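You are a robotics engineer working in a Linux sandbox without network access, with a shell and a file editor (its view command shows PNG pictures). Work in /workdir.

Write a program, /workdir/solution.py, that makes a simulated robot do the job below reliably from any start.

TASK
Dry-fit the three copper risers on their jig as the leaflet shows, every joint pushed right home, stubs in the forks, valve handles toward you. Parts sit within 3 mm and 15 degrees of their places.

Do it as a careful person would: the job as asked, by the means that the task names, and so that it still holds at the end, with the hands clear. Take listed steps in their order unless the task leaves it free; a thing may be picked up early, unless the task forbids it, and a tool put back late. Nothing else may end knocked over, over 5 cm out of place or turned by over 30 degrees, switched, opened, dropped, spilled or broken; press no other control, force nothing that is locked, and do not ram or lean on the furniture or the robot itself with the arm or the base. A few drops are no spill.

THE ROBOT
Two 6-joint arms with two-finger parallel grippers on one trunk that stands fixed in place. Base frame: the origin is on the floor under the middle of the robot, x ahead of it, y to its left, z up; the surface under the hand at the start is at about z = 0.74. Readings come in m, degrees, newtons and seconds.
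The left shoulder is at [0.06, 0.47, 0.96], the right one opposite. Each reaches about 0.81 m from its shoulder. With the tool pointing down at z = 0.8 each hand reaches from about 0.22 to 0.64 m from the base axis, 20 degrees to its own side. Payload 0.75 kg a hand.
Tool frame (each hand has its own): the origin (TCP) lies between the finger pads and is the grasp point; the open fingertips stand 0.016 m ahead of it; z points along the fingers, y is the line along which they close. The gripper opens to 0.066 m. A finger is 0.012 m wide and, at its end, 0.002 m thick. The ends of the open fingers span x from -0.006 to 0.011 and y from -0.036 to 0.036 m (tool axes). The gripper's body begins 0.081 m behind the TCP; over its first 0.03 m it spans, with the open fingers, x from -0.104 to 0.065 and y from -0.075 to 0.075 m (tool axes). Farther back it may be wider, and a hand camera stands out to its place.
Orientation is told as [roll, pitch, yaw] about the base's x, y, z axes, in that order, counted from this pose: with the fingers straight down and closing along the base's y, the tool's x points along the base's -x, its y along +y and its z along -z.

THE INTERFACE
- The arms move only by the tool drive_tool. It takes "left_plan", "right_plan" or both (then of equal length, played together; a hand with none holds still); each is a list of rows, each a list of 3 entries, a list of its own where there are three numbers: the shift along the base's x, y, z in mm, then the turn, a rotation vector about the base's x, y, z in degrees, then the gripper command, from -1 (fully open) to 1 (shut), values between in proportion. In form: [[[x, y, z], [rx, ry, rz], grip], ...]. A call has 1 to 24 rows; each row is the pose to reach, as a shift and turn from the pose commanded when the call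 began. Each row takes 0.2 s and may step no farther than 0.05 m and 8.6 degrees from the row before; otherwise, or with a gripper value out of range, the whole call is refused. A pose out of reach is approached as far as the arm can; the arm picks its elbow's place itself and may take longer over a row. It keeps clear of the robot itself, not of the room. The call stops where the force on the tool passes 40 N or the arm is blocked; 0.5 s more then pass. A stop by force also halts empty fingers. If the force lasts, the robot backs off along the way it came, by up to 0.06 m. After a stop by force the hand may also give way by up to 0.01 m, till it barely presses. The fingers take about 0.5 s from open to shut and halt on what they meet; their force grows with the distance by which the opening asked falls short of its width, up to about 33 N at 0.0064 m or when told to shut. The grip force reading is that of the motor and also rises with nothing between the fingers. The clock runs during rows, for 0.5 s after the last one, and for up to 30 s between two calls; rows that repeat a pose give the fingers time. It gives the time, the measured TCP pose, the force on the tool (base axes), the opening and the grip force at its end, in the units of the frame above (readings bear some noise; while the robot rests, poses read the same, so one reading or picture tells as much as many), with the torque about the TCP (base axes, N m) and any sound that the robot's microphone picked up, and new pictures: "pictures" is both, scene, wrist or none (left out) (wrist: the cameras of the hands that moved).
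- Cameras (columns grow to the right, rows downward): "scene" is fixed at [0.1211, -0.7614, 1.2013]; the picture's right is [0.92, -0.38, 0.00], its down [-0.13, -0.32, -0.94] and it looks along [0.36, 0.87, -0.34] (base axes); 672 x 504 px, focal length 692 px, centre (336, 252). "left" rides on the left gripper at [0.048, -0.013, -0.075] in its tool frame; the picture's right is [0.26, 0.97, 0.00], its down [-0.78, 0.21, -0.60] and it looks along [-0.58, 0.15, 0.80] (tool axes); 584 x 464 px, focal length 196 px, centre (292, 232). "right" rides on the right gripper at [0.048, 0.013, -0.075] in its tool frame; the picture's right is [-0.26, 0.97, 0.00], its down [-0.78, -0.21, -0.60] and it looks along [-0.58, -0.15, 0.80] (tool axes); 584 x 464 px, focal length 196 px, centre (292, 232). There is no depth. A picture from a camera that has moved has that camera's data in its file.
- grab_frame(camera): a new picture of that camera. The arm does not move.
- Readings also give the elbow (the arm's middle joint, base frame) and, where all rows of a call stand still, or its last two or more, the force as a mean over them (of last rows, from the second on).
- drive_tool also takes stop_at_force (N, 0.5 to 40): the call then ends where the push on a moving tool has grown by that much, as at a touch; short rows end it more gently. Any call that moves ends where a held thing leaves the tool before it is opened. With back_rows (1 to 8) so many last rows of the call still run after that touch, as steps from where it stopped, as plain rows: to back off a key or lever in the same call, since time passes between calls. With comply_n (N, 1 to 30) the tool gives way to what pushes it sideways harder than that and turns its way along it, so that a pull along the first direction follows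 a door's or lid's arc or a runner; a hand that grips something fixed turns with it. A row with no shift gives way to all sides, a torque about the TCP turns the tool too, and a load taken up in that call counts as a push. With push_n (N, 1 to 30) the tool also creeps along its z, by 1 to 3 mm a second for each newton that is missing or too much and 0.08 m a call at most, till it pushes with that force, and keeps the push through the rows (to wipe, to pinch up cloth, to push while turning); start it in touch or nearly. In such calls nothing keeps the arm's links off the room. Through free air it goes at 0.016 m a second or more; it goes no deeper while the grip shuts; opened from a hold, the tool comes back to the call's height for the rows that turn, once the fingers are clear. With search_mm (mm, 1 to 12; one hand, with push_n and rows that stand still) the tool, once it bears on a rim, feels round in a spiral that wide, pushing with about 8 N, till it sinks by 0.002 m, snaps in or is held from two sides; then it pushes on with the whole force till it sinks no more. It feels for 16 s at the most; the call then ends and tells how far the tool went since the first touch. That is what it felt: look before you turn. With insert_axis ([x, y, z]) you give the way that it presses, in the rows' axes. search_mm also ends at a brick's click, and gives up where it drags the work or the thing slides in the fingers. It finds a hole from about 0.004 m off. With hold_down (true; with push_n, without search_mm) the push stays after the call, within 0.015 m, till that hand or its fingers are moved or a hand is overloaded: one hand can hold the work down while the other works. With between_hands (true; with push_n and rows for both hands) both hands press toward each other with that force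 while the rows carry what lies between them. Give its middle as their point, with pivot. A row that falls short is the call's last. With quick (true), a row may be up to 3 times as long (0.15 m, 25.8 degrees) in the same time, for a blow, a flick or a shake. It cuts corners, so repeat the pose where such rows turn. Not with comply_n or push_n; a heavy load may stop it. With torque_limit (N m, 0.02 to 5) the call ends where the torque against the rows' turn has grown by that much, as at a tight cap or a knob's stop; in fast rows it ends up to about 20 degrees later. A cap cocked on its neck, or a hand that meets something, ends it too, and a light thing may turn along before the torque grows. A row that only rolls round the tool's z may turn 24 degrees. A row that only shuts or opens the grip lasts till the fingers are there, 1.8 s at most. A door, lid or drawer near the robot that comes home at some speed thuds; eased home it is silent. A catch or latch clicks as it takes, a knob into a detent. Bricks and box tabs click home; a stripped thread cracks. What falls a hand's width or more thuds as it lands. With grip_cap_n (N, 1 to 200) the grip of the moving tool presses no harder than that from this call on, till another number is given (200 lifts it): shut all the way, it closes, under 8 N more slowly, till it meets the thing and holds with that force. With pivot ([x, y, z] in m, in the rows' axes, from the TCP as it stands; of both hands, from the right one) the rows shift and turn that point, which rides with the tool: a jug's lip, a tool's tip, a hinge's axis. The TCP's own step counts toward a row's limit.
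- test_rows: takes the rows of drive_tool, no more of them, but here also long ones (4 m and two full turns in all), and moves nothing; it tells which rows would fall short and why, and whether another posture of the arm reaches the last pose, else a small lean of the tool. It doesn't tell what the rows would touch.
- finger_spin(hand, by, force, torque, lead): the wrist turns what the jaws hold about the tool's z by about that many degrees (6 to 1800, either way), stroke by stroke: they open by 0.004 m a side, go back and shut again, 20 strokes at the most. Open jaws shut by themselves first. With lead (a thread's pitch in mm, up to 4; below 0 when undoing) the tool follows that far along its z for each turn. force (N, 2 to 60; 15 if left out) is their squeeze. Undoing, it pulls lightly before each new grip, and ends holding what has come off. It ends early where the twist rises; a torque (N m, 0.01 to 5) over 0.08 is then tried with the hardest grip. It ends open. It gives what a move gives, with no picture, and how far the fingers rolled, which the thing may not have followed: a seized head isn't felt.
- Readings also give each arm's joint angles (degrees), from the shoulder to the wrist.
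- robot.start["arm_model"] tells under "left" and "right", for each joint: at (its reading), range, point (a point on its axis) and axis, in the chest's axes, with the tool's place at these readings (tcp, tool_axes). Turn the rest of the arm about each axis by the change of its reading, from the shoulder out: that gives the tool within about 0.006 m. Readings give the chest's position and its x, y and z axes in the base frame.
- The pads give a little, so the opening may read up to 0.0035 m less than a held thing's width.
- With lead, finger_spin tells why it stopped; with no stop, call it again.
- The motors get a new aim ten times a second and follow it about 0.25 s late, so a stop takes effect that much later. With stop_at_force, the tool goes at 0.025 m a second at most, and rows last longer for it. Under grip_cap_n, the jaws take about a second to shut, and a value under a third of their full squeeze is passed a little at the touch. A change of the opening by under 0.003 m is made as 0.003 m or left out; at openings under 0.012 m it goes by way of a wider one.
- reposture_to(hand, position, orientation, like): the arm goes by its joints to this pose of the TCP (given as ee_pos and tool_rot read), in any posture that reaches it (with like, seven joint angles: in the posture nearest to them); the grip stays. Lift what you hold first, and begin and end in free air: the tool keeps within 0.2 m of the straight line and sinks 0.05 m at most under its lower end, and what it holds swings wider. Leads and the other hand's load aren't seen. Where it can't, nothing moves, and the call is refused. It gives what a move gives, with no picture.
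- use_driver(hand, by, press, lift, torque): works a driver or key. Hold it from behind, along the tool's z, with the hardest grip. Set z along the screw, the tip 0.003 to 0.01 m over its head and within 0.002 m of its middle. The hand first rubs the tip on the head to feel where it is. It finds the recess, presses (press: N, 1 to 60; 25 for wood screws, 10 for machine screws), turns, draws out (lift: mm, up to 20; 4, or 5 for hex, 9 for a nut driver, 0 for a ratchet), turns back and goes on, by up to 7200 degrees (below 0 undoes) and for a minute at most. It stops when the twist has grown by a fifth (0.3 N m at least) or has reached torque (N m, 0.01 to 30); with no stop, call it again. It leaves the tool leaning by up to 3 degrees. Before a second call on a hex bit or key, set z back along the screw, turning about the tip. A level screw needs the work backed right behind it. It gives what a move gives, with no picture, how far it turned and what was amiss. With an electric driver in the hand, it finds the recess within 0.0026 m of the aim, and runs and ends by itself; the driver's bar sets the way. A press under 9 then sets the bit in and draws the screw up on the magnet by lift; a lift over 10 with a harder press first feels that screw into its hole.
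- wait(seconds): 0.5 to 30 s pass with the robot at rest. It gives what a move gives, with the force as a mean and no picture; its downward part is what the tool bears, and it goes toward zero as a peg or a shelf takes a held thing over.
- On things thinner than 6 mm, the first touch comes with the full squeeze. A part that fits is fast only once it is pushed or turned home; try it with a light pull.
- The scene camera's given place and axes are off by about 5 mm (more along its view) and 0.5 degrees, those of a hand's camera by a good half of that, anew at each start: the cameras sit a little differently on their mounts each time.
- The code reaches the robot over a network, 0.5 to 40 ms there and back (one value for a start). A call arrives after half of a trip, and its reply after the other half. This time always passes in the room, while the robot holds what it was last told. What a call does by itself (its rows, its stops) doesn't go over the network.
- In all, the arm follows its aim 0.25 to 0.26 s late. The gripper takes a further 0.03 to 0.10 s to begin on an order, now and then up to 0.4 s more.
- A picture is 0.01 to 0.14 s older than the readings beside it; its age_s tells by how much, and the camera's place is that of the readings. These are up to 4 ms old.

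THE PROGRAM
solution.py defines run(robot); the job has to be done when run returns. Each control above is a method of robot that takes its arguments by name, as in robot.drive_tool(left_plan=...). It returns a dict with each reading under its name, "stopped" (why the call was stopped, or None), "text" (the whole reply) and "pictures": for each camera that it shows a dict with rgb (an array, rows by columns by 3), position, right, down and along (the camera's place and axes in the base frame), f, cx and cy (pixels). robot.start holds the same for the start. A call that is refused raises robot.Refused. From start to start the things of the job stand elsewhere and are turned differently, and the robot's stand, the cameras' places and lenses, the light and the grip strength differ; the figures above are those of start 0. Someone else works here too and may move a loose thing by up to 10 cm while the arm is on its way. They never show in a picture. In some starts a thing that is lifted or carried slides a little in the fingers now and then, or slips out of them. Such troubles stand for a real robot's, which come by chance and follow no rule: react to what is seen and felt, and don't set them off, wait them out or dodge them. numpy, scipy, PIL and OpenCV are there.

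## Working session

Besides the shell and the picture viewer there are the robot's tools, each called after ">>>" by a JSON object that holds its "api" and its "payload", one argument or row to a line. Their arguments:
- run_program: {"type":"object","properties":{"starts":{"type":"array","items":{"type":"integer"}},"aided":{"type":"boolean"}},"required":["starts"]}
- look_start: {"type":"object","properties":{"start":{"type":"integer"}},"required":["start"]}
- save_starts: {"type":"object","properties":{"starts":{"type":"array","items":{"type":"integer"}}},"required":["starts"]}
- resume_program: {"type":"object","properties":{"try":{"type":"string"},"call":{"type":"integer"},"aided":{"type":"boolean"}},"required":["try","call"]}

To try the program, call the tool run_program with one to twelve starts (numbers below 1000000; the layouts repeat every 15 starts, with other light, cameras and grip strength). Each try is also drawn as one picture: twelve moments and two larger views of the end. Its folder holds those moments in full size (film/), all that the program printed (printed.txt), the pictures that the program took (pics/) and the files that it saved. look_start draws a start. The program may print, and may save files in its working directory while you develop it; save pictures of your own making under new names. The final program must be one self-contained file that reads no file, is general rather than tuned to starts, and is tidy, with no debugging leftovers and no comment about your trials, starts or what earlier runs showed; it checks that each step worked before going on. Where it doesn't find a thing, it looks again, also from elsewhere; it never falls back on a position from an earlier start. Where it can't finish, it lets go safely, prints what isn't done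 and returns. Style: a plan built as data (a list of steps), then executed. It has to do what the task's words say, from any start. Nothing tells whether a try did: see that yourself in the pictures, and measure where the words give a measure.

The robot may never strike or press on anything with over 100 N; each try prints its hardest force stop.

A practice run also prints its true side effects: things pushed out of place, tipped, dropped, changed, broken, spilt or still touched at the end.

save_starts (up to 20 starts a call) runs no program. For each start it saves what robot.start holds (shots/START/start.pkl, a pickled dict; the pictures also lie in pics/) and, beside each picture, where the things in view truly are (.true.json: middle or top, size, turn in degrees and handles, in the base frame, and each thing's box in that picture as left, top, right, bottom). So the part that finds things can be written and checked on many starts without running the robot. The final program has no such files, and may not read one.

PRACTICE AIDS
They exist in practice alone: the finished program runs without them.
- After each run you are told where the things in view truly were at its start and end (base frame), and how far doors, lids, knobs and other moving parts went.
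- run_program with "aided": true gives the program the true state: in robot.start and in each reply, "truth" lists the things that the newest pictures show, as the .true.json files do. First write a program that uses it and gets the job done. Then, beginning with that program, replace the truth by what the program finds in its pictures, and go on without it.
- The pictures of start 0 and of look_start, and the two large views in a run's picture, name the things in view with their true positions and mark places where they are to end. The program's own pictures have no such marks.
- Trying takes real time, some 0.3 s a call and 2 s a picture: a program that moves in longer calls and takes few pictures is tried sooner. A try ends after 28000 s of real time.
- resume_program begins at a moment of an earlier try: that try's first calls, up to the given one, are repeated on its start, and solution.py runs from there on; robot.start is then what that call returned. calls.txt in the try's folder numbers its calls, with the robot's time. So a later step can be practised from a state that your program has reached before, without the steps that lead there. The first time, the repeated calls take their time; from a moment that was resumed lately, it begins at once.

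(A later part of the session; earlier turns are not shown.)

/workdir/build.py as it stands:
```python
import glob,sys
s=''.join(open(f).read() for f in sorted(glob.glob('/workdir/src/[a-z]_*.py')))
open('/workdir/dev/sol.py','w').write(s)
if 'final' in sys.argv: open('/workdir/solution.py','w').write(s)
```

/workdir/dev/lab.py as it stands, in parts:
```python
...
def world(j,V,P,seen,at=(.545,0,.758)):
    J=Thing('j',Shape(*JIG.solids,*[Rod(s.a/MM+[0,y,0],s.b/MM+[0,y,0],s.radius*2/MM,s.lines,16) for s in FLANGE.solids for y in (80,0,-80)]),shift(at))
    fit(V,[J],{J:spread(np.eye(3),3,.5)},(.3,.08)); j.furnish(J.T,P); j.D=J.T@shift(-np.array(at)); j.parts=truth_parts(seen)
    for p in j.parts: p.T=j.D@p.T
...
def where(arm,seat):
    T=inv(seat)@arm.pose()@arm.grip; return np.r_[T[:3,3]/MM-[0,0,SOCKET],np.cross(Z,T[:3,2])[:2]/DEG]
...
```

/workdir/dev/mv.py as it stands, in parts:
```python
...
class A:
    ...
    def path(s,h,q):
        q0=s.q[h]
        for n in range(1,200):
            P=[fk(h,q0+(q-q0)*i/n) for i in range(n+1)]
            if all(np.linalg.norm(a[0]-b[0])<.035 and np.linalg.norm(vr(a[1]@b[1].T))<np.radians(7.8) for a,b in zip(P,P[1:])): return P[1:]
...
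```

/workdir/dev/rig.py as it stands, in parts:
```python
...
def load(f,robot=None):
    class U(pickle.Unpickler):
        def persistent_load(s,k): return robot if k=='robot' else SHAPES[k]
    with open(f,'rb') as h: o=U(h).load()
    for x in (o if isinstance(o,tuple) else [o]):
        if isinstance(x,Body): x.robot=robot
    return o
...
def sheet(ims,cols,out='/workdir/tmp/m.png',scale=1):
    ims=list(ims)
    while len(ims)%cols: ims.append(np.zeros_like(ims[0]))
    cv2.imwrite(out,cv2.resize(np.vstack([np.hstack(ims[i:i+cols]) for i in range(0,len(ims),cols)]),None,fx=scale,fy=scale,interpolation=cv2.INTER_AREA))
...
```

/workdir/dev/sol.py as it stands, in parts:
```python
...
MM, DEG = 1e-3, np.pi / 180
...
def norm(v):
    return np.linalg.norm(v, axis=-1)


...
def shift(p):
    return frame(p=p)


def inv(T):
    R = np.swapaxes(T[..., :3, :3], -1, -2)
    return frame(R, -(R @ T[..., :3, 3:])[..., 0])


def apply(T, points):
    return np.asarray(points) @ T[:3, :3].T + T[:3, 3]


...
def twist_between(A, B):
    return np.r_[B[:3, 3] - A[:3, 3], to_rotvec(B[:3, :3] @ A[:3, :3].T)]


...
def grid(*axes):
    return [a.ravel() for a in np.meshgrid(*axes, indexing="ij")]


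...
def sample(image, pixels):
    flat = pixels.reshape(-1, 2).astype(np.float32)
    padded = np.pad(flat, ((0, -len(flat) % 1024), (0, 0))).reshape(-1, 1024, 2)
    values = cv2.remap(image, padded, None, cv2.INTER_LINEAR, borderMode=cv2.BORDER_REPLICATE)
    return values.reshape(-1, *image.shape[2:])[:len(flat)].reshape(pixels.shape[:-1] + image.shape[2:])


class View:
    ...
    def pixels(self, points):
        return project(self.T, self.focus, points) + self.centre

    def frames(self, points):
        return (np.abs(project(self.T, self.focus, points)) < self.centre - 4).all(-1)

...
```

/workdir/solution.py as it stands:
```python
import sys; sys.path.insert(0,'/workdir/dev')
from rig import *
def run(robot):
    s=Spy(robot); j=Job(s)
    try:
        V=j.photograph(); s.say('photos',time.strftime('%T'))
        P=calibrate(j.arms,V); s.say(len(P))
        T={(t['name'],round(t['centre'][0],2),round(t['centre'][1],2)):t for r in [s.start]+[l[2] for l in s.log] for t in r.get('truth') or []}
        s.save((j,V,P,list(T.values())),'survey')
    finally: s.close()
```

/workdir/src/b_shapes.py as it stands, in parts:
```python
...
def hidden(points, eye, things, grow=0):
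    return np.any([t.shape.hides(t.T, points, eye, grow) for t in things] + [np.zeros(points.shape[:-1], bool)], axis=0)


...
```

>>> {"api": "run_program", "payload": {
  "starts": [8,9,10,11,12,13,14,6],
  "aided": true
}}

```text
start 8: the program ran to its end; ended at 100 s after 46 calls; force stops 0; side effects: none; picture: runs/027_start8/film.png
truly, at the start (base frame, m): medium cut tube middle [0.408, 0.172, 0.778], turned 90.0 degrees; medium cut tube middle [0.456, 0.218, 0.778], turned 90.0 degrees; medium cut tube middle [0.504, 0.172, 0.778], turned 90.0 degrees; bright copper tee middle [0.295, 0.241, 0.749], turned -175.0 degrees; bright copper tee middle [0.319, -0.192, 0.749], turned -177.0 degrees; bright copper elbow middle [0.336, -0.022, 0.749], turned 147.0 degrees; long cut tube middle [0.586, -0.196, 0.748], turned 2.0 degrees; bright end cap middle [0.283, 0.171, 0.747], turned 38.0 degrees; long cut tube middle [0.518, -0.189, 0.754], turned -11.0 degrees; bright end cap middle [0.622, -0.09, 0.747], turned 131.0 degrees; long cut tube middle [0.4, -0.199, 0.748], turned 2.0 degrees; bright end cap middle [0.42, -0.059, 0.747], turned -59.0 degrees; short cut tube middle [0.668, 0.288, 0.762], turned -8.0 degrees; short cut tube middle [0.617, 0.013, 0.762], turned 169.0 degrees; red-handled ball valve middle [0.278, -0.086, 0.765], turned -14.0 degrees; water hammer arrester middle [0.421, 0.094, 0.78], turned 136.0 degrees
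truly, at the end (base frame, m): medium cut tube middle [0.408, 0.172, 0.778], turned 90.0 degrees; medium cut tube middle [0.456, 0.218, 0.778], turned 90.0 degrees; medium cut tube middle [0.504, 0.172, 0.778], turned 90.0 degrees; bright copper tee middle [0.295, 0.241, 0.749], turned -175.0 degrees; bright copper tee middle [0.319, -0.192, 0.749], turned -177.0 degrees; bright copper elbow middle [0.336, -0.022, 0.749], turned 147.0 degrees; long cut tube middle [0.586, -0.196, 0.748], turned 2.0 degrees; bright end cap middle [0.283, 0.171, 0.747], turned 38.0 degrees; long cut tube middle [0.518, -0.189, 0.754], turned -11.0 degrees; bright end cap middle [0.622, -0.09, 0.747], turned 131.0 degrees; long cut tube middle [0.4, -0.199, 0.748], turned 2.0 degrees; bright end cap middle [0.42, -0.059, 0.747], turned -59.0 degrees; short cut tube middle [0.668, 0.288, 0.762], turned -8.0 degrees; short cut tube middle [0.617, 0.013, 0.762], turned 169.0 degrees; red-handled ball valve middle [0.278, -0.086, 0.765], turned -14.0 degrees; water hammer arrester middle [0.421, 0.094, 0.78], turned 136.0 degrees

start 9: the program ran to its end; ended at 100 s after 46 calls; force stops 0; side effects: none; picture: runs/027_start9/film.png
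truly, at the start (base frame, m): medium cut tube middle [0.508, 0.122, 0.778], turned 90.0 degrees; medium cut tube middle [0.556, 0.168, 0.778], turned 90.0 degrees; medium cut tube middle [0.604, 0.122, 0.778], turned 90.0 degrees; bright copper tee middle [0.409, 0.108, 0.749], turned -176.0 degrees; bright copper tee middle [0.386, -0.23, 0.749], turned 149.0 degrees; bright copper elbow middle [0.513, -0.026, 0.749], turned 132.0 degrees; long cut tube middle [0.69, -0.271, 0.748], turned -11.0 degrees; bright end cap middle [0.411, 0.164, 0.747], turned 102.0 degrees; long cut tube middle [0.613, -0.246, 0.754], turned 178.0 degrees; bright end cap middle [0.368, 0.183, 0.747], turned -126.0 degrees; long cut tube middle [0.493, -0.235, 0.748], turned -5.0 degrees; bright end cap middle [0.431, -0.104, 0.747], turned -177.0 degrees; short cut tube middle [0.436, -0.161, 0.762], turned -41.0 degrees; short cut tube middle [0.537, -0.106, 0.762], turned -9.0 degrees; red-handled ball valve middle [0.471, -0.259, 0.765], turned 176.0 degrees; water hammer arrester middle [0.539, 0.038, 0.78], turned 40.0 degrees
truly, at the end (base frame, m): medium cut tube middle [0.508, 0.122, 0.778], turned 90.0 degrees; medium cut tube middle [0.556, 0.168, 0.778], turned 90.0 degrees; medium cut tube middle [0.604, 0.122, 0.778], turned 90.0 degrees; bright copper tee middle [0.409, 0.108, 0.749], turned -176.0 degrees; bright copper tee middle [0.386, -0.23, 0.749], turned 149.0 degrees; bright copper elbow middle [0.513, -0.026, 0.749], turned 132.0 degrees; long cut tube middle [0.69, -0.271, 0.748], turned -11.0 degrees; bright end cap middle [0.411, 0.164, 0.747], turned 102.0 degrees; long cut tube middle [0.613, -0.246, 0.754], turned 178.0 degrees; bright end cap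 middle [0.368, 0.183, 0.747], turned -126.0 degrees; long cut tube middle [0.493, -0.235, 0.748], turned -5.0 degrees; bright end cap middle [0.431, -0.104, 0.747], turned -177.0 degrees; short cut tube middle [0.436, -0.161, 0.762], turned -41.0 degrees; short cut tube middle [0.537, -0.106, 0.762], turned -9.0 degrees; red-handled ball valve middle [0.471, -0.259, 0.765], turned 176.0 degrees; water hammer arrester middle [0.539, 0.038, 0.78], turned 40.0 degrees

start 10: the program ran to its end; ended at 100 s after 45 calls; force stops 0; side effects: none; picture: runs/027_start10/film.png
truly, at the start (base frame, m): medium cut tube middle [0.408, 0.172, 0.778], turned 90.0 degrees; medium cut tube middle [0.456, 0.218, 0.778], turned 90.0 degrees; medium cut tube middle [0.504, 0.172, 0.778], turned 90.0 degrees; bright copper tee middle [0.323, 0.186, 0.749], turned -166.0 degrees; bright copper tee middle [0.293, -0.088, 0.749], turned 159.0 degrees; bright copper elbow middle [0.368, 0.044, 0.749], turned 170.0 degrees; long cut tube middle [0.617, -0.162, 0.748], turned -4.0 degrees; bright end cap middle [0.259, 0.216, 0.747], turned 112.0 degrees; long cut tube middle [0.469, -0.183, 0.754], turned 0.0 degrees; bright end cap middle [0.308, -0.154, 0.747], turned -162.0 degrees; long cut tube middle [0.442, -0.19, 0.754], turned 0.0 degrees; bright end cap middle [0.359, 0.292, 0.747], turned 17.0 degrees; short cut tube middle [0.304, 0.119, 0.762], turned 176.0 degrees; short cut tube middle [0.396, -0.109, 0.762], turned -68.0 degrees; red-handled ball valve middle [0.364, -0.177, 0.765], turned -138.0 degrees; water hammer arrester middle [0.452, -0.024, 0.78], turned -139.0 degrees
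truly, at the end (base frame, m): medium cut tube middle [0.408, 0.172, 0.778], turned 90.0 degrees; medium cut tube middle [0.456, 0.218, 0.778], turned 90.0 degrees; medium cut tube middle [0.504, 0.172, 0.778], turned 90.0 degrees; bright copper tee middle [0.323, 0.186, 0.749], turned -166.0 degrees; bright copper tee middle [0.293, -0.088, 0.749], turned 159.0 degrees; bright copper elbow middle [0.368, 0.044, 0.749], turned 170.0 degrees; long cut tube middle [0.617, -0.162, 0.748], turned -4.0 degrees; bright end cap middle [0.259, 0.216, 0.747], turned 112.0 degrees; long cut tube middle [0.469, -0.183, 0.754], turned 0.0 degrees; bright end cap middle [0.308, -0.154, 0.747], turned -162.0 degrees; long cut tube middle [0.442, -0.19, 0.754], turned 0.0 degrees; bright end cap middle [0.359, 0.292, 0.747], turned 17.0 degrees; short cut tube middle [0.304, 0.119, 0.762], turned 176.0 degrees; short cut tube middle [0.396, -0.109, 0.762], turned -68.0 degrees; red-handled ball valve middle [0.364, -0.177, 0.765], turned -138.0 degrees; water hammer arrester middle [0.452, -0.024, 0.78], turned -139.0 degrees

start 11: the program ran to its end; ended at 101 s after 47 calls; force stops 0; side effects: none; picture: runs/027_start11/film.png
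truly, at the start (base frame, m): medium cut tube middle [0.458, 0.072, 0.778], turned 90.0 degrees; medium cut tube middle [0.506, 0.118, 0.778], turned 90.0 degrees; medium cut tube middle [0.554, 0.072, 0.778], turned 90.0 degrees; bright copper tee middle [0.388, 0.029, 0.749], turned -154.0 degrees; bright copper tee middle [0.419, -0.311, 0.749], turned -174.0 degrees; bright copper elbow middle [0.403, -0.113, 0.749], turned 169.0 degrees; long cut tube middle [0.674, -0.256, 0.748], turned -4.0 degrees; bright end cap middle [0.394, -0.178, 0.747], turned -46.0 degrees; long cut tube middle [0.479, -0.169, 0.748], turned 17.0 degrees; bright end cap middle [0.335, 0.119, 0.747], turned 3.0 degrees; long cut tube middle [0.461, -0.28, 0.748], turned 0.0 degrees; bright end cap middle [0.621, -0.361, 0.747], turned -175.0 degrees; short cut tube middle [0.349, 0.194, 0.762], turned 77.0 degrees; short cut tube middle [0.711, 0.11, 0.762], turned 179.0 degrees; red-handled ball valve middle [0.33, -0.176, 0.765], turned 21.0 degrees; water hammer arrester middle [0.645, -0.024, 0.78], turned 150.0 degrees
truly, at the end (base frame, m): medium cut tube middle [0.458, 0.072, 0.778], turned 90.0 degrees; medium cut tube middle [0.506, 0.118, 0.778], turned 90.0 degrees; medium cut tube middle [0.554, 0.072, 0.778], turned 90.0 degrees; bright copper tee middle [0.388, 0.029, 0.749], turned -154.0 degrees; bright copper tee middle [0.419, -0.311, 0.749], turned -174.0 degrees; bright copper elbow middle [0.403, -0.113, 0.749], turned 169.0 degrees; long cut tube middle [0.674, -0.256, 0.748], turned -4.0 degrees; bright end cap middle [0.394, -0.178, 0.747], turned -46.0 degrees; long cut tube middle [0.479, -0.169, 0.748], turned 17.0 degrees; bright end cap middle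 [0.335, 0.119, 0.747], turned 3.0 degrees; long cut tube middle [0.461, -0.28, 0.748], turned 0.0 degrees; bright end cap middle [0.621, -0.361, 0.747], turned -175.0 degrees; short cut tube middle [0.349, 0.194, 0.762], turned 77.0 degrees; short cut tube middle [0.711, 0.11, 0.762], turned 179.0 degrees; red-handled ball valve middle [0.33, -0.176, 0.765], turned 21.0 degrees; water hammer arrester middle [0.645, -0.024, 0.78], turned 150.0 degrees

start 12: the program ran to its end; ended at 99 s after 46 calls; force stops 0; side effects: none; picture: runs/027_start12/film.png
truly, at the start (base frame, m): medium cut tube middle [0.458, 0.172, 0.778], turned 90.0 degrees; medium cut tube middle [0.506, 0.218, 0.778], turned 90.0 degrees; medium cut tube middle [0.554, 0.172, 0.778], turned 90.0 degrees; bright copper tee middle [0.378, 0.224, 0.749], turned -164.0 degrees; bright copper tee middle [0.354, -0.191, 0.749], turned -168.0 degrees; bright copper elbow middle [0.407, -0.05, 0.749], turned 123.0 degrees; long cut tube middle [0.675, -0.234, 0.748], turned 149.0 degrees; bright end cap middle [0.41, 0.038, 0.747], turned -39.0 degrees; long cut tube middle [0.561, -0.192, 0.754], turned 18.0 degrees; bright end cap middle [0.428, -0.109, 0.747], turned 63.0 degrees; long cut tube middle [0.492, -0.205, 0.754], turned 9.0 degrees; bright end cap middle [0.308, 0.202, 0.747], turned 177.0 degrees; short cut tube middle [0.391, 0.15, 0.762], turned -27.0 degrees; short cut tube middle [0.481, -0.104, 0.762], turned 14.0 degrees; red-handled ball valve middle [0.471, -0.055, 0.765], turned 112.0 degrees; water hammer arrester middle [0.65, 0.049, 0.78], turned -32.0 degrees
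truly, at the end (base frame, m): medium cut tube middle [0.458, 0.172, 0.778], turned 90.0 degrees; medium cut tube middle [0.506, 0.218, 0.778], turned 90.0 degrees; medium cut tube middle [0.554, 0.172, 0.778], turned 90.0 degrees; bright copper tee middle [0.378, 0.224, 0.749], turned -164.0 degrees; bright copper tee middle [0.354, -0.191, 0.749], turned -168.0 degrees; bright copper elbow middle [0.407, -0.05, 0.749], turned 123.0 degrees; long cut tube middle [0.675, -0.234, 0.748], turned 149.0 degrees; bright end cap middle [0.41, 0.038, 0.747], turned -39.0 degrees; long cut tube middle [0.561, -0.192, 0.754], turned 18.0 degrees; bright end cap middle [0.428, -0.109, 0.747], turned 63.0 degrees; long cut tube middle [0.492, -0.205, 0.754], turned 9.0 degrees; bright end cap middle [0.308, 0.202, 0.747], turned 177.0 degrees; short cut tube middle [0.391, 0.15, 0.762], turned -27.0 degrees; short cut tube middle [0.481, -0.104, 0.762], turned 14.0 degrees; red-handled ball valve middle [0.471, -0.055, 0.765], turned 112.0 degrees; water hammer arrester middle [0.65, 0.049, 0.78], turned -32.0 degrees

start 13: the program ran to its end; ended at 99 s after 46 calls; force stops 0; side effects: none; picture: runs/027_start13/film.png
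truly, at the start (base frame, m): medium cut tube middle [0.458, 0.172, 0.778], turned 90.0 degrees; medium cut tube middle [0.506, 0.218, 0.778], turned 90.0 degrees; medium cut tube middle [0.554, 0.172, 0.778], turned 90.0 degrees; bright copper tee middle [0.346, 0.2, 0.749], turned -167.0 degrees; bright copper tee middle [0.341, -0.194, 0.749], turned 152.0 degrees; bright copper elbow middle [0.435, 0.024, 0.749], turned 132.0 degrees; long cut tube middle [0.632, -0.205, 0.748], turned -8.0 degrees; bright end cap middle [0.409, 0.222, 0.747], turned -89.0 degrees; long cut tube middle [0.54, -0.19, 0.754], turned 0.0 degrees; bright end cap middle [0.392, -0.03, 0.747], turned 126.0 degrees; long cut tube middle [0.492, -0.19, 0.754], turned 0.0 degrees; bright end cap middle [0.33, -0.123, 0.747], turned -115.0 degrees; short cut tube middle [0.467, 0.092, 0.762], turned 131.0 degrees; short cut tube middle [0.353, -0.067, 0.762], turned -70.0 degrees; red-handled ball valve middle [0.442, -0.103, 0.765], turned 82.0 degrees; water hammer arrester middle [0.674, 0.233, 0.78], turned 109.0 degrees
truly, at the end (base frame, m): medium cut tube middle [0.458, 0.172, 0.778], turned 90.0 degrees; medium cut tube middle [0.506, 0.218, 0.778], turned 90.0 degrees; medium cut tube middle [0.554, 0.172, 0.778], turned 90.0 degrees; bright copper tee middle [0.346, 0.2, 0.749], turned -167.0 degrees; bright copper tee middle [0.341, -0.194, 0.749], turned 152.0 degrees; bright copper elbow middle [0.435, 0.024, 0.749], turned 132.0 degrees; long cut tube middle [0.632, -0.205, 0.748], turned -8.0 degrees; bright end cap middle [0.409, 0.222, 0.747], turned -89.0 degrees; long cut tube middle [0.54, -0.19, 0.754], turned 0.0 degrees; bright end cap middle [0.392,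 -0.03, 0.747], turned 126.0 degrees; long cut tube middle [0.492, -0.19, 0.754], turned 0.0 degrees; bright end cap middle [0.33, -0.123, 0.747], turned -115.0 degrees; short cut tube middle [0.467, 0.092, 0.762], turned 131.0 degrees; short cut tube middle [0.353, -0.067, 0.762], turned -70.0 degrees; red-handled ball valve middle [0.442, -0.103, 0.765], turned 82.0 degrees; water hammer arrester middle [0.674, 0.233, 0.78], turned 109.0 degrees

start 14: the program ran to its end; ended at 100 s after 46 calls; force stops 0; side effects: none; picture: runs/027_start14/film.png
truly, at the start (base frame, m): medium cut tube middle [0.458, 0.172, 0.778], turned 90.0 degrees; medium cut tube middle [0.506, 0.218, 0.778], turned 90.0 degrees; medium cut tube middle [0.554, 0.172, 0.778], turned 90.0 degrees; bright copper tee middle [0.343, 0.184, 0.749], turned -150.0 degrees; bright copper tee middle [0.378, -0.185, 0.749], turned 177.0 degrees; bright copper elbow middle [0.414, 0.004, 0.749], turned 146.0 degrees; long cut tube middle [0.667, -0.173, 0.748], turned 1.0 degrees; bright end cap middle [0.447, -0.13, 0.747], turned -80.0 degrees; long cut tube middle [0.563, -0.197, 0.754], turned 43.0 degrees; bright end cap middle [0.49, 0.129, 0.747], turned -78.0 degrees; long cut tube middle [0.492, -0.19, 0.754], turned 0.0 degrees; bright end cap middle [0.466, -0.042, 0.747], turned -7.0 degrees; short cut tube middle [0.303, 0.037, 0.762], turned 67.0 degrees; short cut tube middle [0.427, 0.257, 0.762], turned 92.0 degrees; red-handled ball valve middle [0.388, -0.075, 0.765], turned -103.0 degrees; water hammer arrester middle [0.666, 0.258, 0.78], turned -139.0 degrees
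truly, at the end (base frame, m): medium cut tube middle [0.458, 0.172, 0.778], turned 90.0 degrees; medium cut tube middle [0.506, 0.218, 0.778], turned 90.0 degrees; medium cut tube middle [0.554, 0.172, 0.778], turned 90.0 degrees; bright copper tee middle [0.343, 0.184, 0.749], turned -150.0 degrees; bright copper tee middle [0.378, -0.185, 0.749], turned 177.0 degrees; bright copper elbow middle [0.414, 0.004, 0.749], turned 146.0 degrees; long cut tube middle [0.667, -0.173, 0.748], turned 1.0 degrees; bright end cap middle [0.447, -0.13, 0.747], turned -80.0 degrees; long cut tube middle [0.563, -0.197, 0.754], turned 43.0 degrees; bright end cap middle [0.49, 0.129, 0.747], turned -78.0 degrees; long cut tube middle [0.492, -0.19, 0.754], turned 0.0 degrees; bright end cap middle [0.466, -0.042, 0.747], turned -7.0 degrees; short cut tube middle [0.303, 0.037, 0.762], turned 67.0 degrees; short cut tube middle [0.427, 0.257, 0.762], turned 92.0 degrees; red-handled ball valve middle [0.388, -0.075, 0.765], turned -103.0 degrees; water hammer arrester middle [0.666, 0.258, 0.78], turned -139.0 degrees

start 6: the program ran to its end; ended at 100 s after 46 calls; force stops 0; side effects: none; picture: runs/027_start6/film.png
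truly, at the start (base frame, m): medium cut tube middle [0.408, 0.172, 0.778], turned 90.0 degrees; medium cut tube middle [0.456, 0.218, 0.778], turned 90.0 degrees; medium cut tube middle [0.504, 0.172, 0.778], turned 90.0 degrees; bright copper tee middle [0.29, 0.131, 0.749], turned -154.0 degrees; bright copper tee middle [0.291, -0.084, 0.749], turned 169.0 degrees; bright copper elbow middle [0.38, -0.019, 0.749], turned 176.0 degrees; long cut tube middle [0.538, -0.19, 0.754], turned 0.0 degrees; bright end cap middle [0.546, 0.14, 0.747], turned 58.0 degrees; long cut tube middle [0.49, -0.19, 0.754], turned 0.0 degrees; bright end cap middle [0.433, -0.026, 0.747], turned 80.0 degrees; long cut tube middle [0.442, -0.19, 0.754], turned 0.0 degrees; bright end cap middle [0.425, 0.062, 0.747], turned 7.0 degrees; short cut tube middle [0.306, 0.251, 0.762], turned 70.0 degrees; short cut tube middle [0.437, 0.276, 0.762], turned -10.0 degrees; red-handled ball valve middle [0.385, -0.103, 0.765], turned -90.0 degrees; water hammer arrester middle [0.363, 0.21, 0.78], turned 49.0 degrees
truly, at the end (base frame, m): medium cut tube middle [0.408, 0.172, 0.778], turned 90.0 degrees; medium cut tube middle [0.456, 0.218, 0.778], turned 90.0 degrees; medium cut tube middle [0.504, 0.172, 0.778], turned 90.0 degrees; bright copper tee middle [0.29, 0.131, 0.749], turned -154.0 degrees; bright copper tee middle [0.291, -0.084, 0.749], turned 169.0 degrees; bright copper elbow middle [0.38, -0.019, 0.749], turned 176.0 degrees; long cut tube middle [0.538, -0.19, 0.754], turned 0.0 degrees; bright end cap middle [0.546, 0.14, 0.747], turned 58.0 degrees; long cut tube middle [0.49, -0.19, 0.754], turned 0.0 degrees; bright end cap middle [0.433, -0.026, 0.747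], turned 80.0 degrees; long cut tube middle [0.442, -0.19, 0.754], turned 0.0 degrees; short cut tube middle [0.306, 0.251, 0.762], turned 70.0 degrees; short cut tube middle [0.437, 0.276, 0.762], turned -10.0 degrees; red-handled ball valve middle [0.385, -0.103, 0.765], turned -90.0 degrees; water hammer arrester middle [0.363, 0.21, 0.78], turned 49.0 degrees; blue-handled ball valve middle [0.283, 0.051, 0.765], turned -115.0 degrees
```

View /workdir/tmp/m.png

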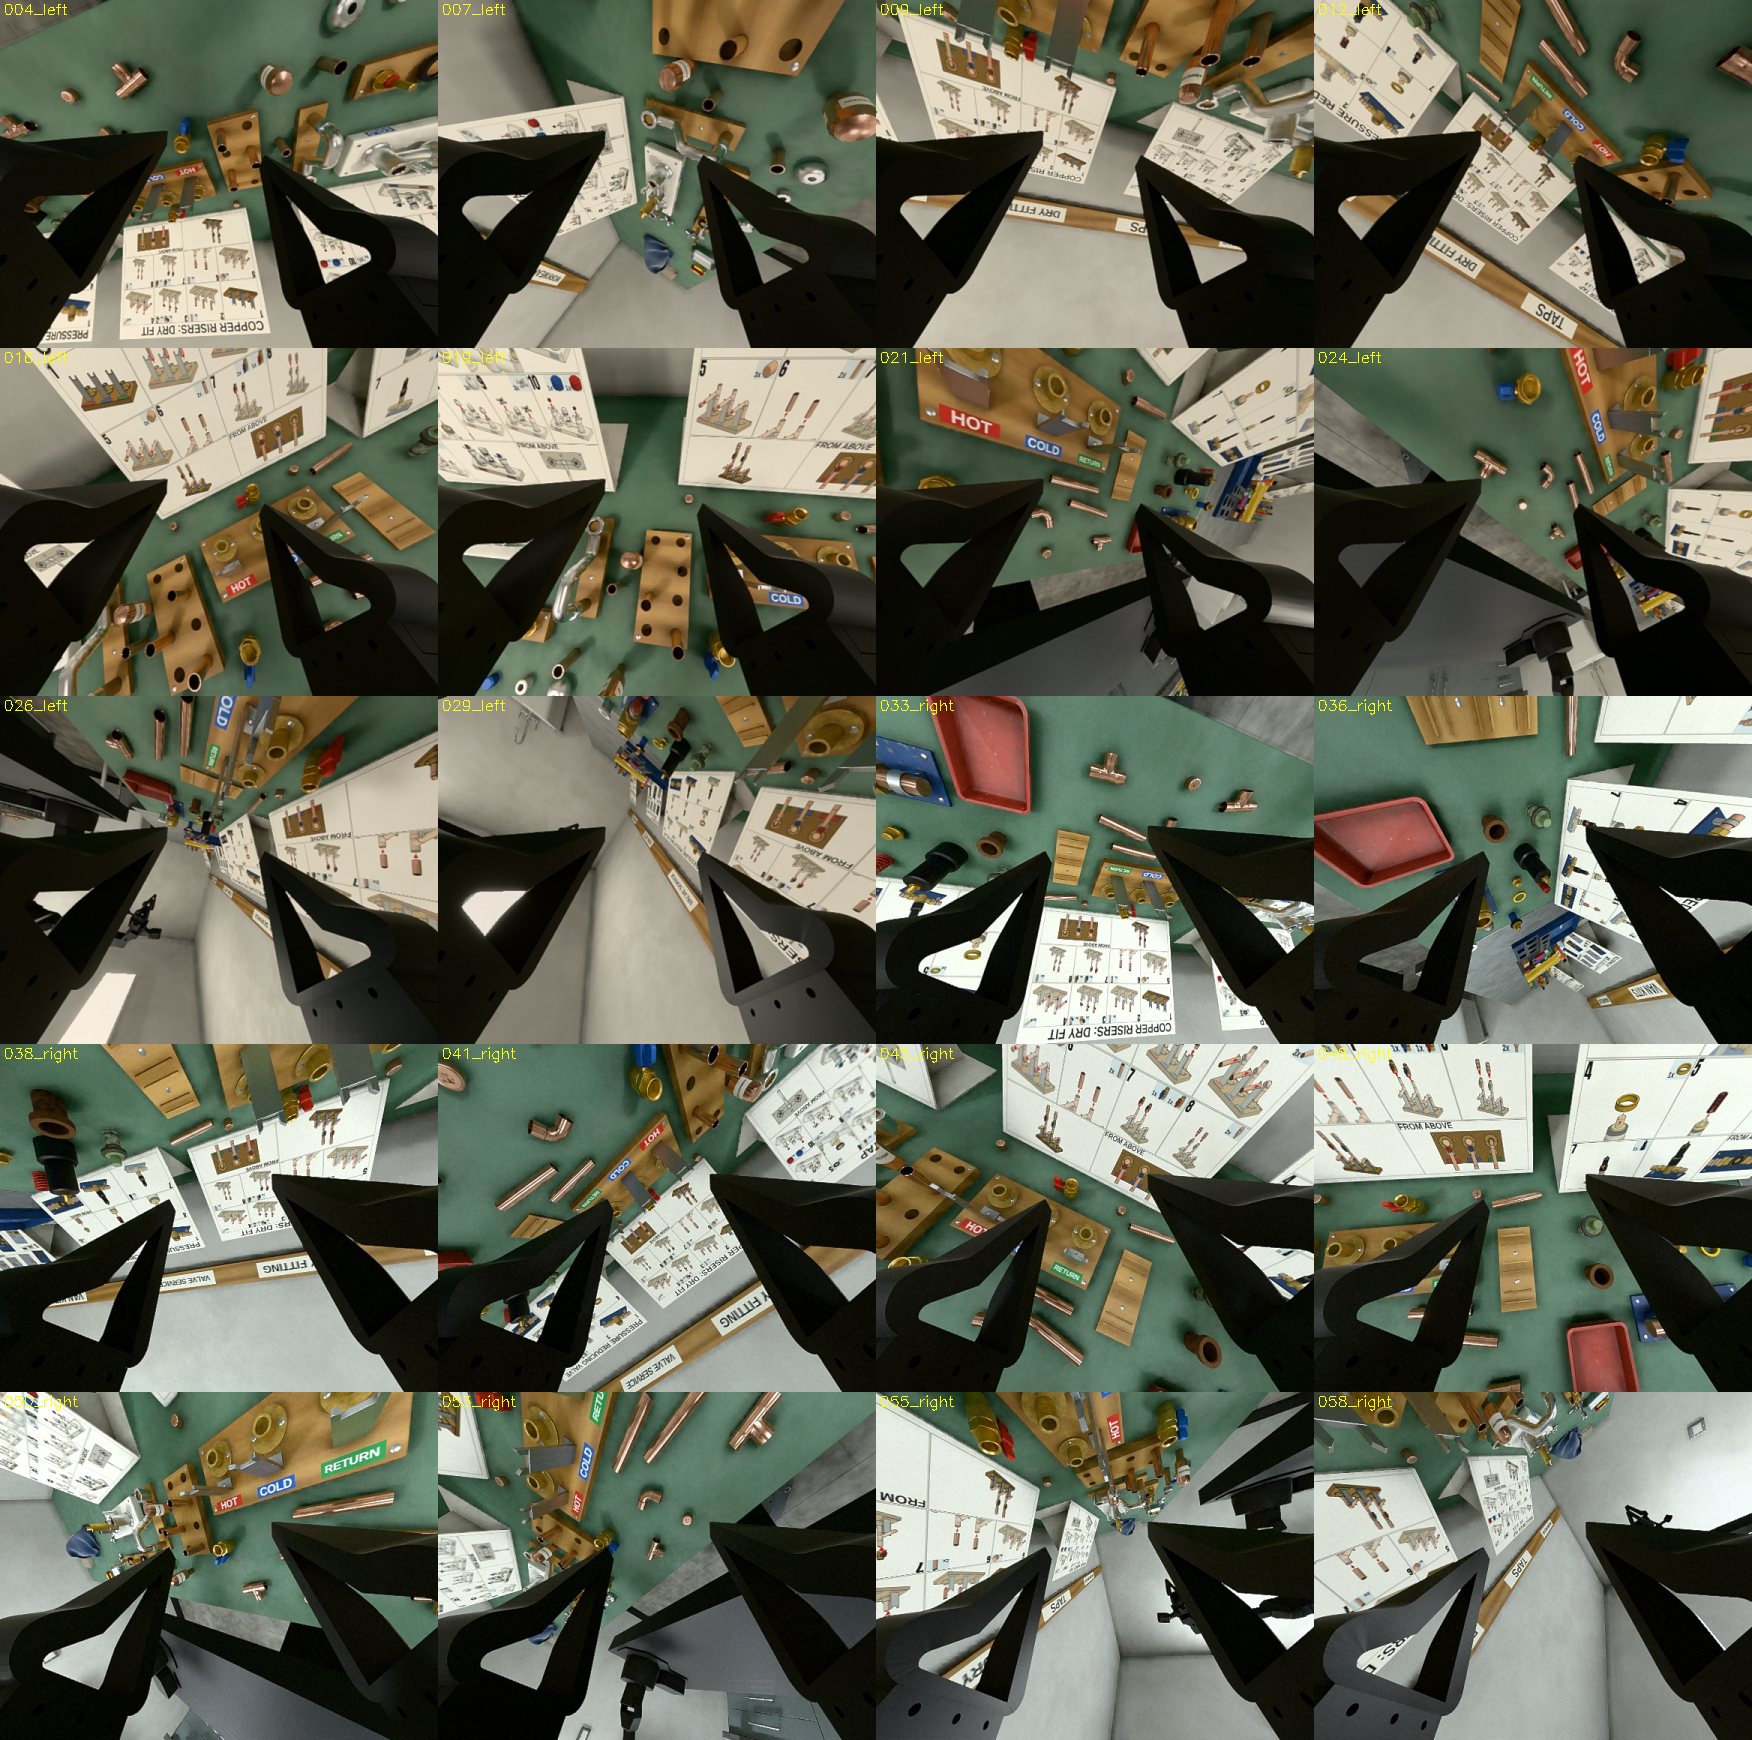

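```bash
cd /workdir
cat > dev/sv.py <<'E'
from lab import *
import glob
AT={**{k:(.545,0) for k in (0,6,7,8,10)},1:(.545,.1),3:(.545,-.05),2:(.595,.1),4:(.595,0),11:(.595,-.1),12:(.595,0),13:(.595,0),14:(.595,0),5:(.645,.05),9:(.645,-.05)}
def survey(n):
    return load(sorted(glob.glob(f'/workdir/runs/02[67]_start{n}/survey.pkl'))[-1])
E
cat > tmp/t1.py <<'E'
import sys; sys.path.insert(0,'/workdir/dev')
from sv import *
ims=[]
for n in range(15):
    j,V,P,T=survey(n); t=time.time()
    world(j,V,P,T,(*AT[n],.758))
    z=apply(inv(j.jig.T),P)[:,2]; 
    print(n,len(T),twist_between(shift((*AT[n],.758)),j.jig.T)/[MM,MM,MM,DEG,DEG,DEG],round(time.time()-t,1))
    if n in (0,2,9,14):
        x,y=grid(np.arange(.2,-.33,-.001),np.arange(.34,-.34,-.001))
        pts=apply(j.jig.T,np.c_[x,y,0*x-.010]); S=[]
        for v in V:
            c=sample(v.rgb,v.pixels(pts)).astype(np.float32); ok=v.frames(pts)
            ok[ok]=~hidden(pts[ok],v.eye,v.screens[:2],1.5*MM)
            c[~ok]=np.nan; S.append(c)
        im=np.nan_to_num(np.nanmedian(S,0)).reshape(530,-1,3)[...,::-1].astype(np.uint8); ims.append(im)
sheet(ims,2)
E
python3 build.py; python3 tmp/t1.py 2>&1 | grep -v -i warn
```

```text
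0 17 [ 3.48  2.07 -2.23 -0.08 -0.01  0.15] 3.5
1 16 [-2.31  2.81 -1.41  0.05  0.84  0.17] 2.5
2 16 [ 3.27 -3.65 -1.74  0.03 -0.17 -0.46] 2.7
3 16 [-0.53  3.61 -2.47  0.24  0.55  0.51] 3.8
4 16 [ 5.86  3.29 -1.01  0.15 -0.38  0.25] 3.4
5 16 [ 3.44  5.26  0.54  0.16 -0.53  0.5 ] 3.0
6 17 [-1.08  2.26  1.51  0.14 -0.06  0.54] 2.3
7 16 [ 1.91 -2.61 -3.49  0.18  0.58 -0.14] 2.9
8 16 [-3.02  1.72 -1.57  0.46  0.67  0.17] 2.5
9 16 [ 0.07 -4.39 -0.47 -0.08 -0.18 -0.43] 3.3
10 16 [-3.41  1.8  -1.61  0.11  0.67 -0.1 ] 2.5
11 16 [ 0.77 -1.68  1.09 -0.15 -0.3  -0.35] 3.1
12 16 [ 1.69  5.71 -4.    0.48  0.29  0.85] 2.9
13 16 [-1.17 -1.93 -0.72 -0.33  0.18 -0.23] 2.7
14 16 [-2.25  3.63 -1.33  0.18  0.34  0.26] 2.7
```

View /workdir/tmp/m.png

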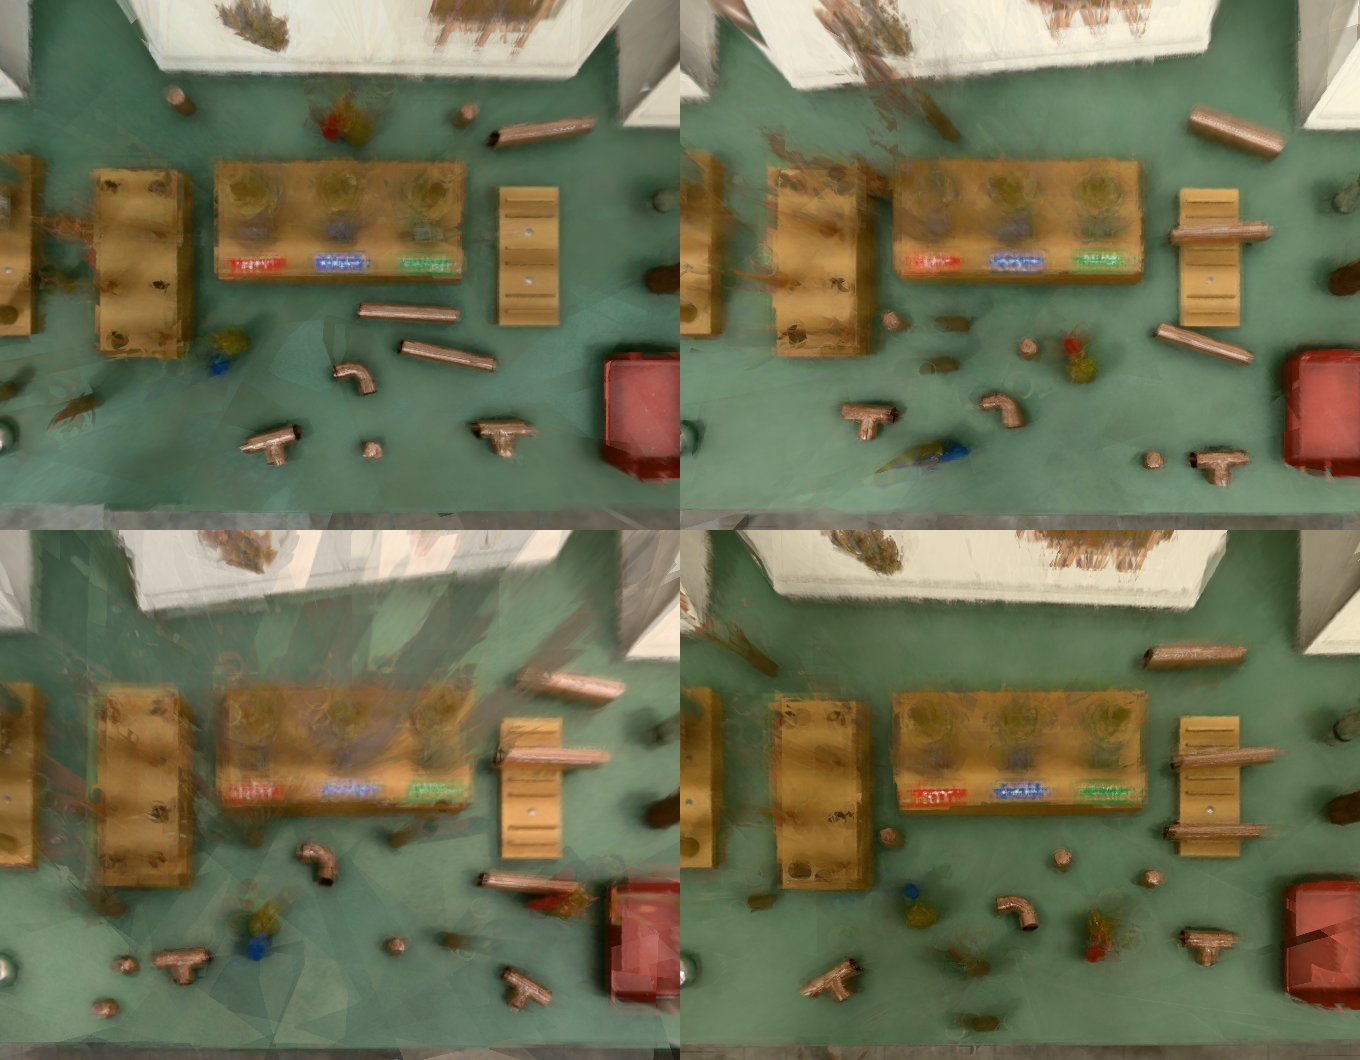

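```bash
cd /workdir && cat > tmp/t2.py <<'E'
import sys; sys.path.insert(0,'/workdir/dev')
from sv import *
ims=[]
for n,ks in ((2,(0,10,14)),(9,(5,11,14)),(13,(1,5,15))):
    j,V,P,T=survey(n); world(j,V,P,T,(*AT[n],.758))
    for k in ks:
        v=V[k]; t=v.tones
        x,y=grid(np.arange(-.29,.1,.01),np.arange(-.25,.3,.01)); pts=apply(j.jig.T,np.c_[x,y,0*x-.018])
        ok=v.frames(pts); ok[ok]=~hidden(pts[ok],v.eye,v.screens+j.fixtures[:6]+j.fixtures[7:],1*MM)
        m=np.median(sample(t,v.pixels(pts[ok])),0)
        x,y=grid(np.arange(-.15,.03,.005),np.r_[np.arange(.16,.23,.005),np.arange(-.215,-.165,.005)]); pts=apply(j.jig.T,np.c_[x,y,np.where(y>0,.01,-.012)])
        ok=v.frames(pts); ok[ok]=~hidden(pts[ok],v.eye,v.screens,1*MM)
        w=np.median(sample(t,v.pixels(pts[ok])),0); print(n,k,m,w)
        a=np.clip(norm((t-m)*(0.15,1,1))*400,0,255); b=np.clip(norm((t-w)*(.25,1,1))*500,0,255)
        ims+= [v.rgb[:330,:,::-1],np.dstack([a]*3)[:330].astype(np.uint8),np.dstack([b]*3)[:330].astype(np.uint8)]
sheet(ims[:15],3)
E
python3 tmp/t2.py 2>&1 | grep -v -i warn
```

```text
2 0 [ 2.95 -0.29  0.13] [2.95 0.44 0.71]
2 10 [ 2.93 -0.3   0.1 ] [2.98 0.4  0.59]
2 14 [ 2.88 -0.3   0.11] [2.94 0.38 0.57]
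9 5 [ 2.97 -0.21  0.14] [3.   0.47 0.62]
9 11 [ 2.83 -0.28  0.08] [2.85 0.4  0.57]
9 14 [ 2.8  -0.27  0.08] [2.79 0.4  0.62]
13 1 [ 2.8  -0.33  0.08] [2.83 0.41 0.64]
13 5 [ 2.8  -0.32  0.09] [2.9  0.38 0.56]
13 15 [ 2.86 -0.37  0.11] [2.88 0.36 0.6 ]
```

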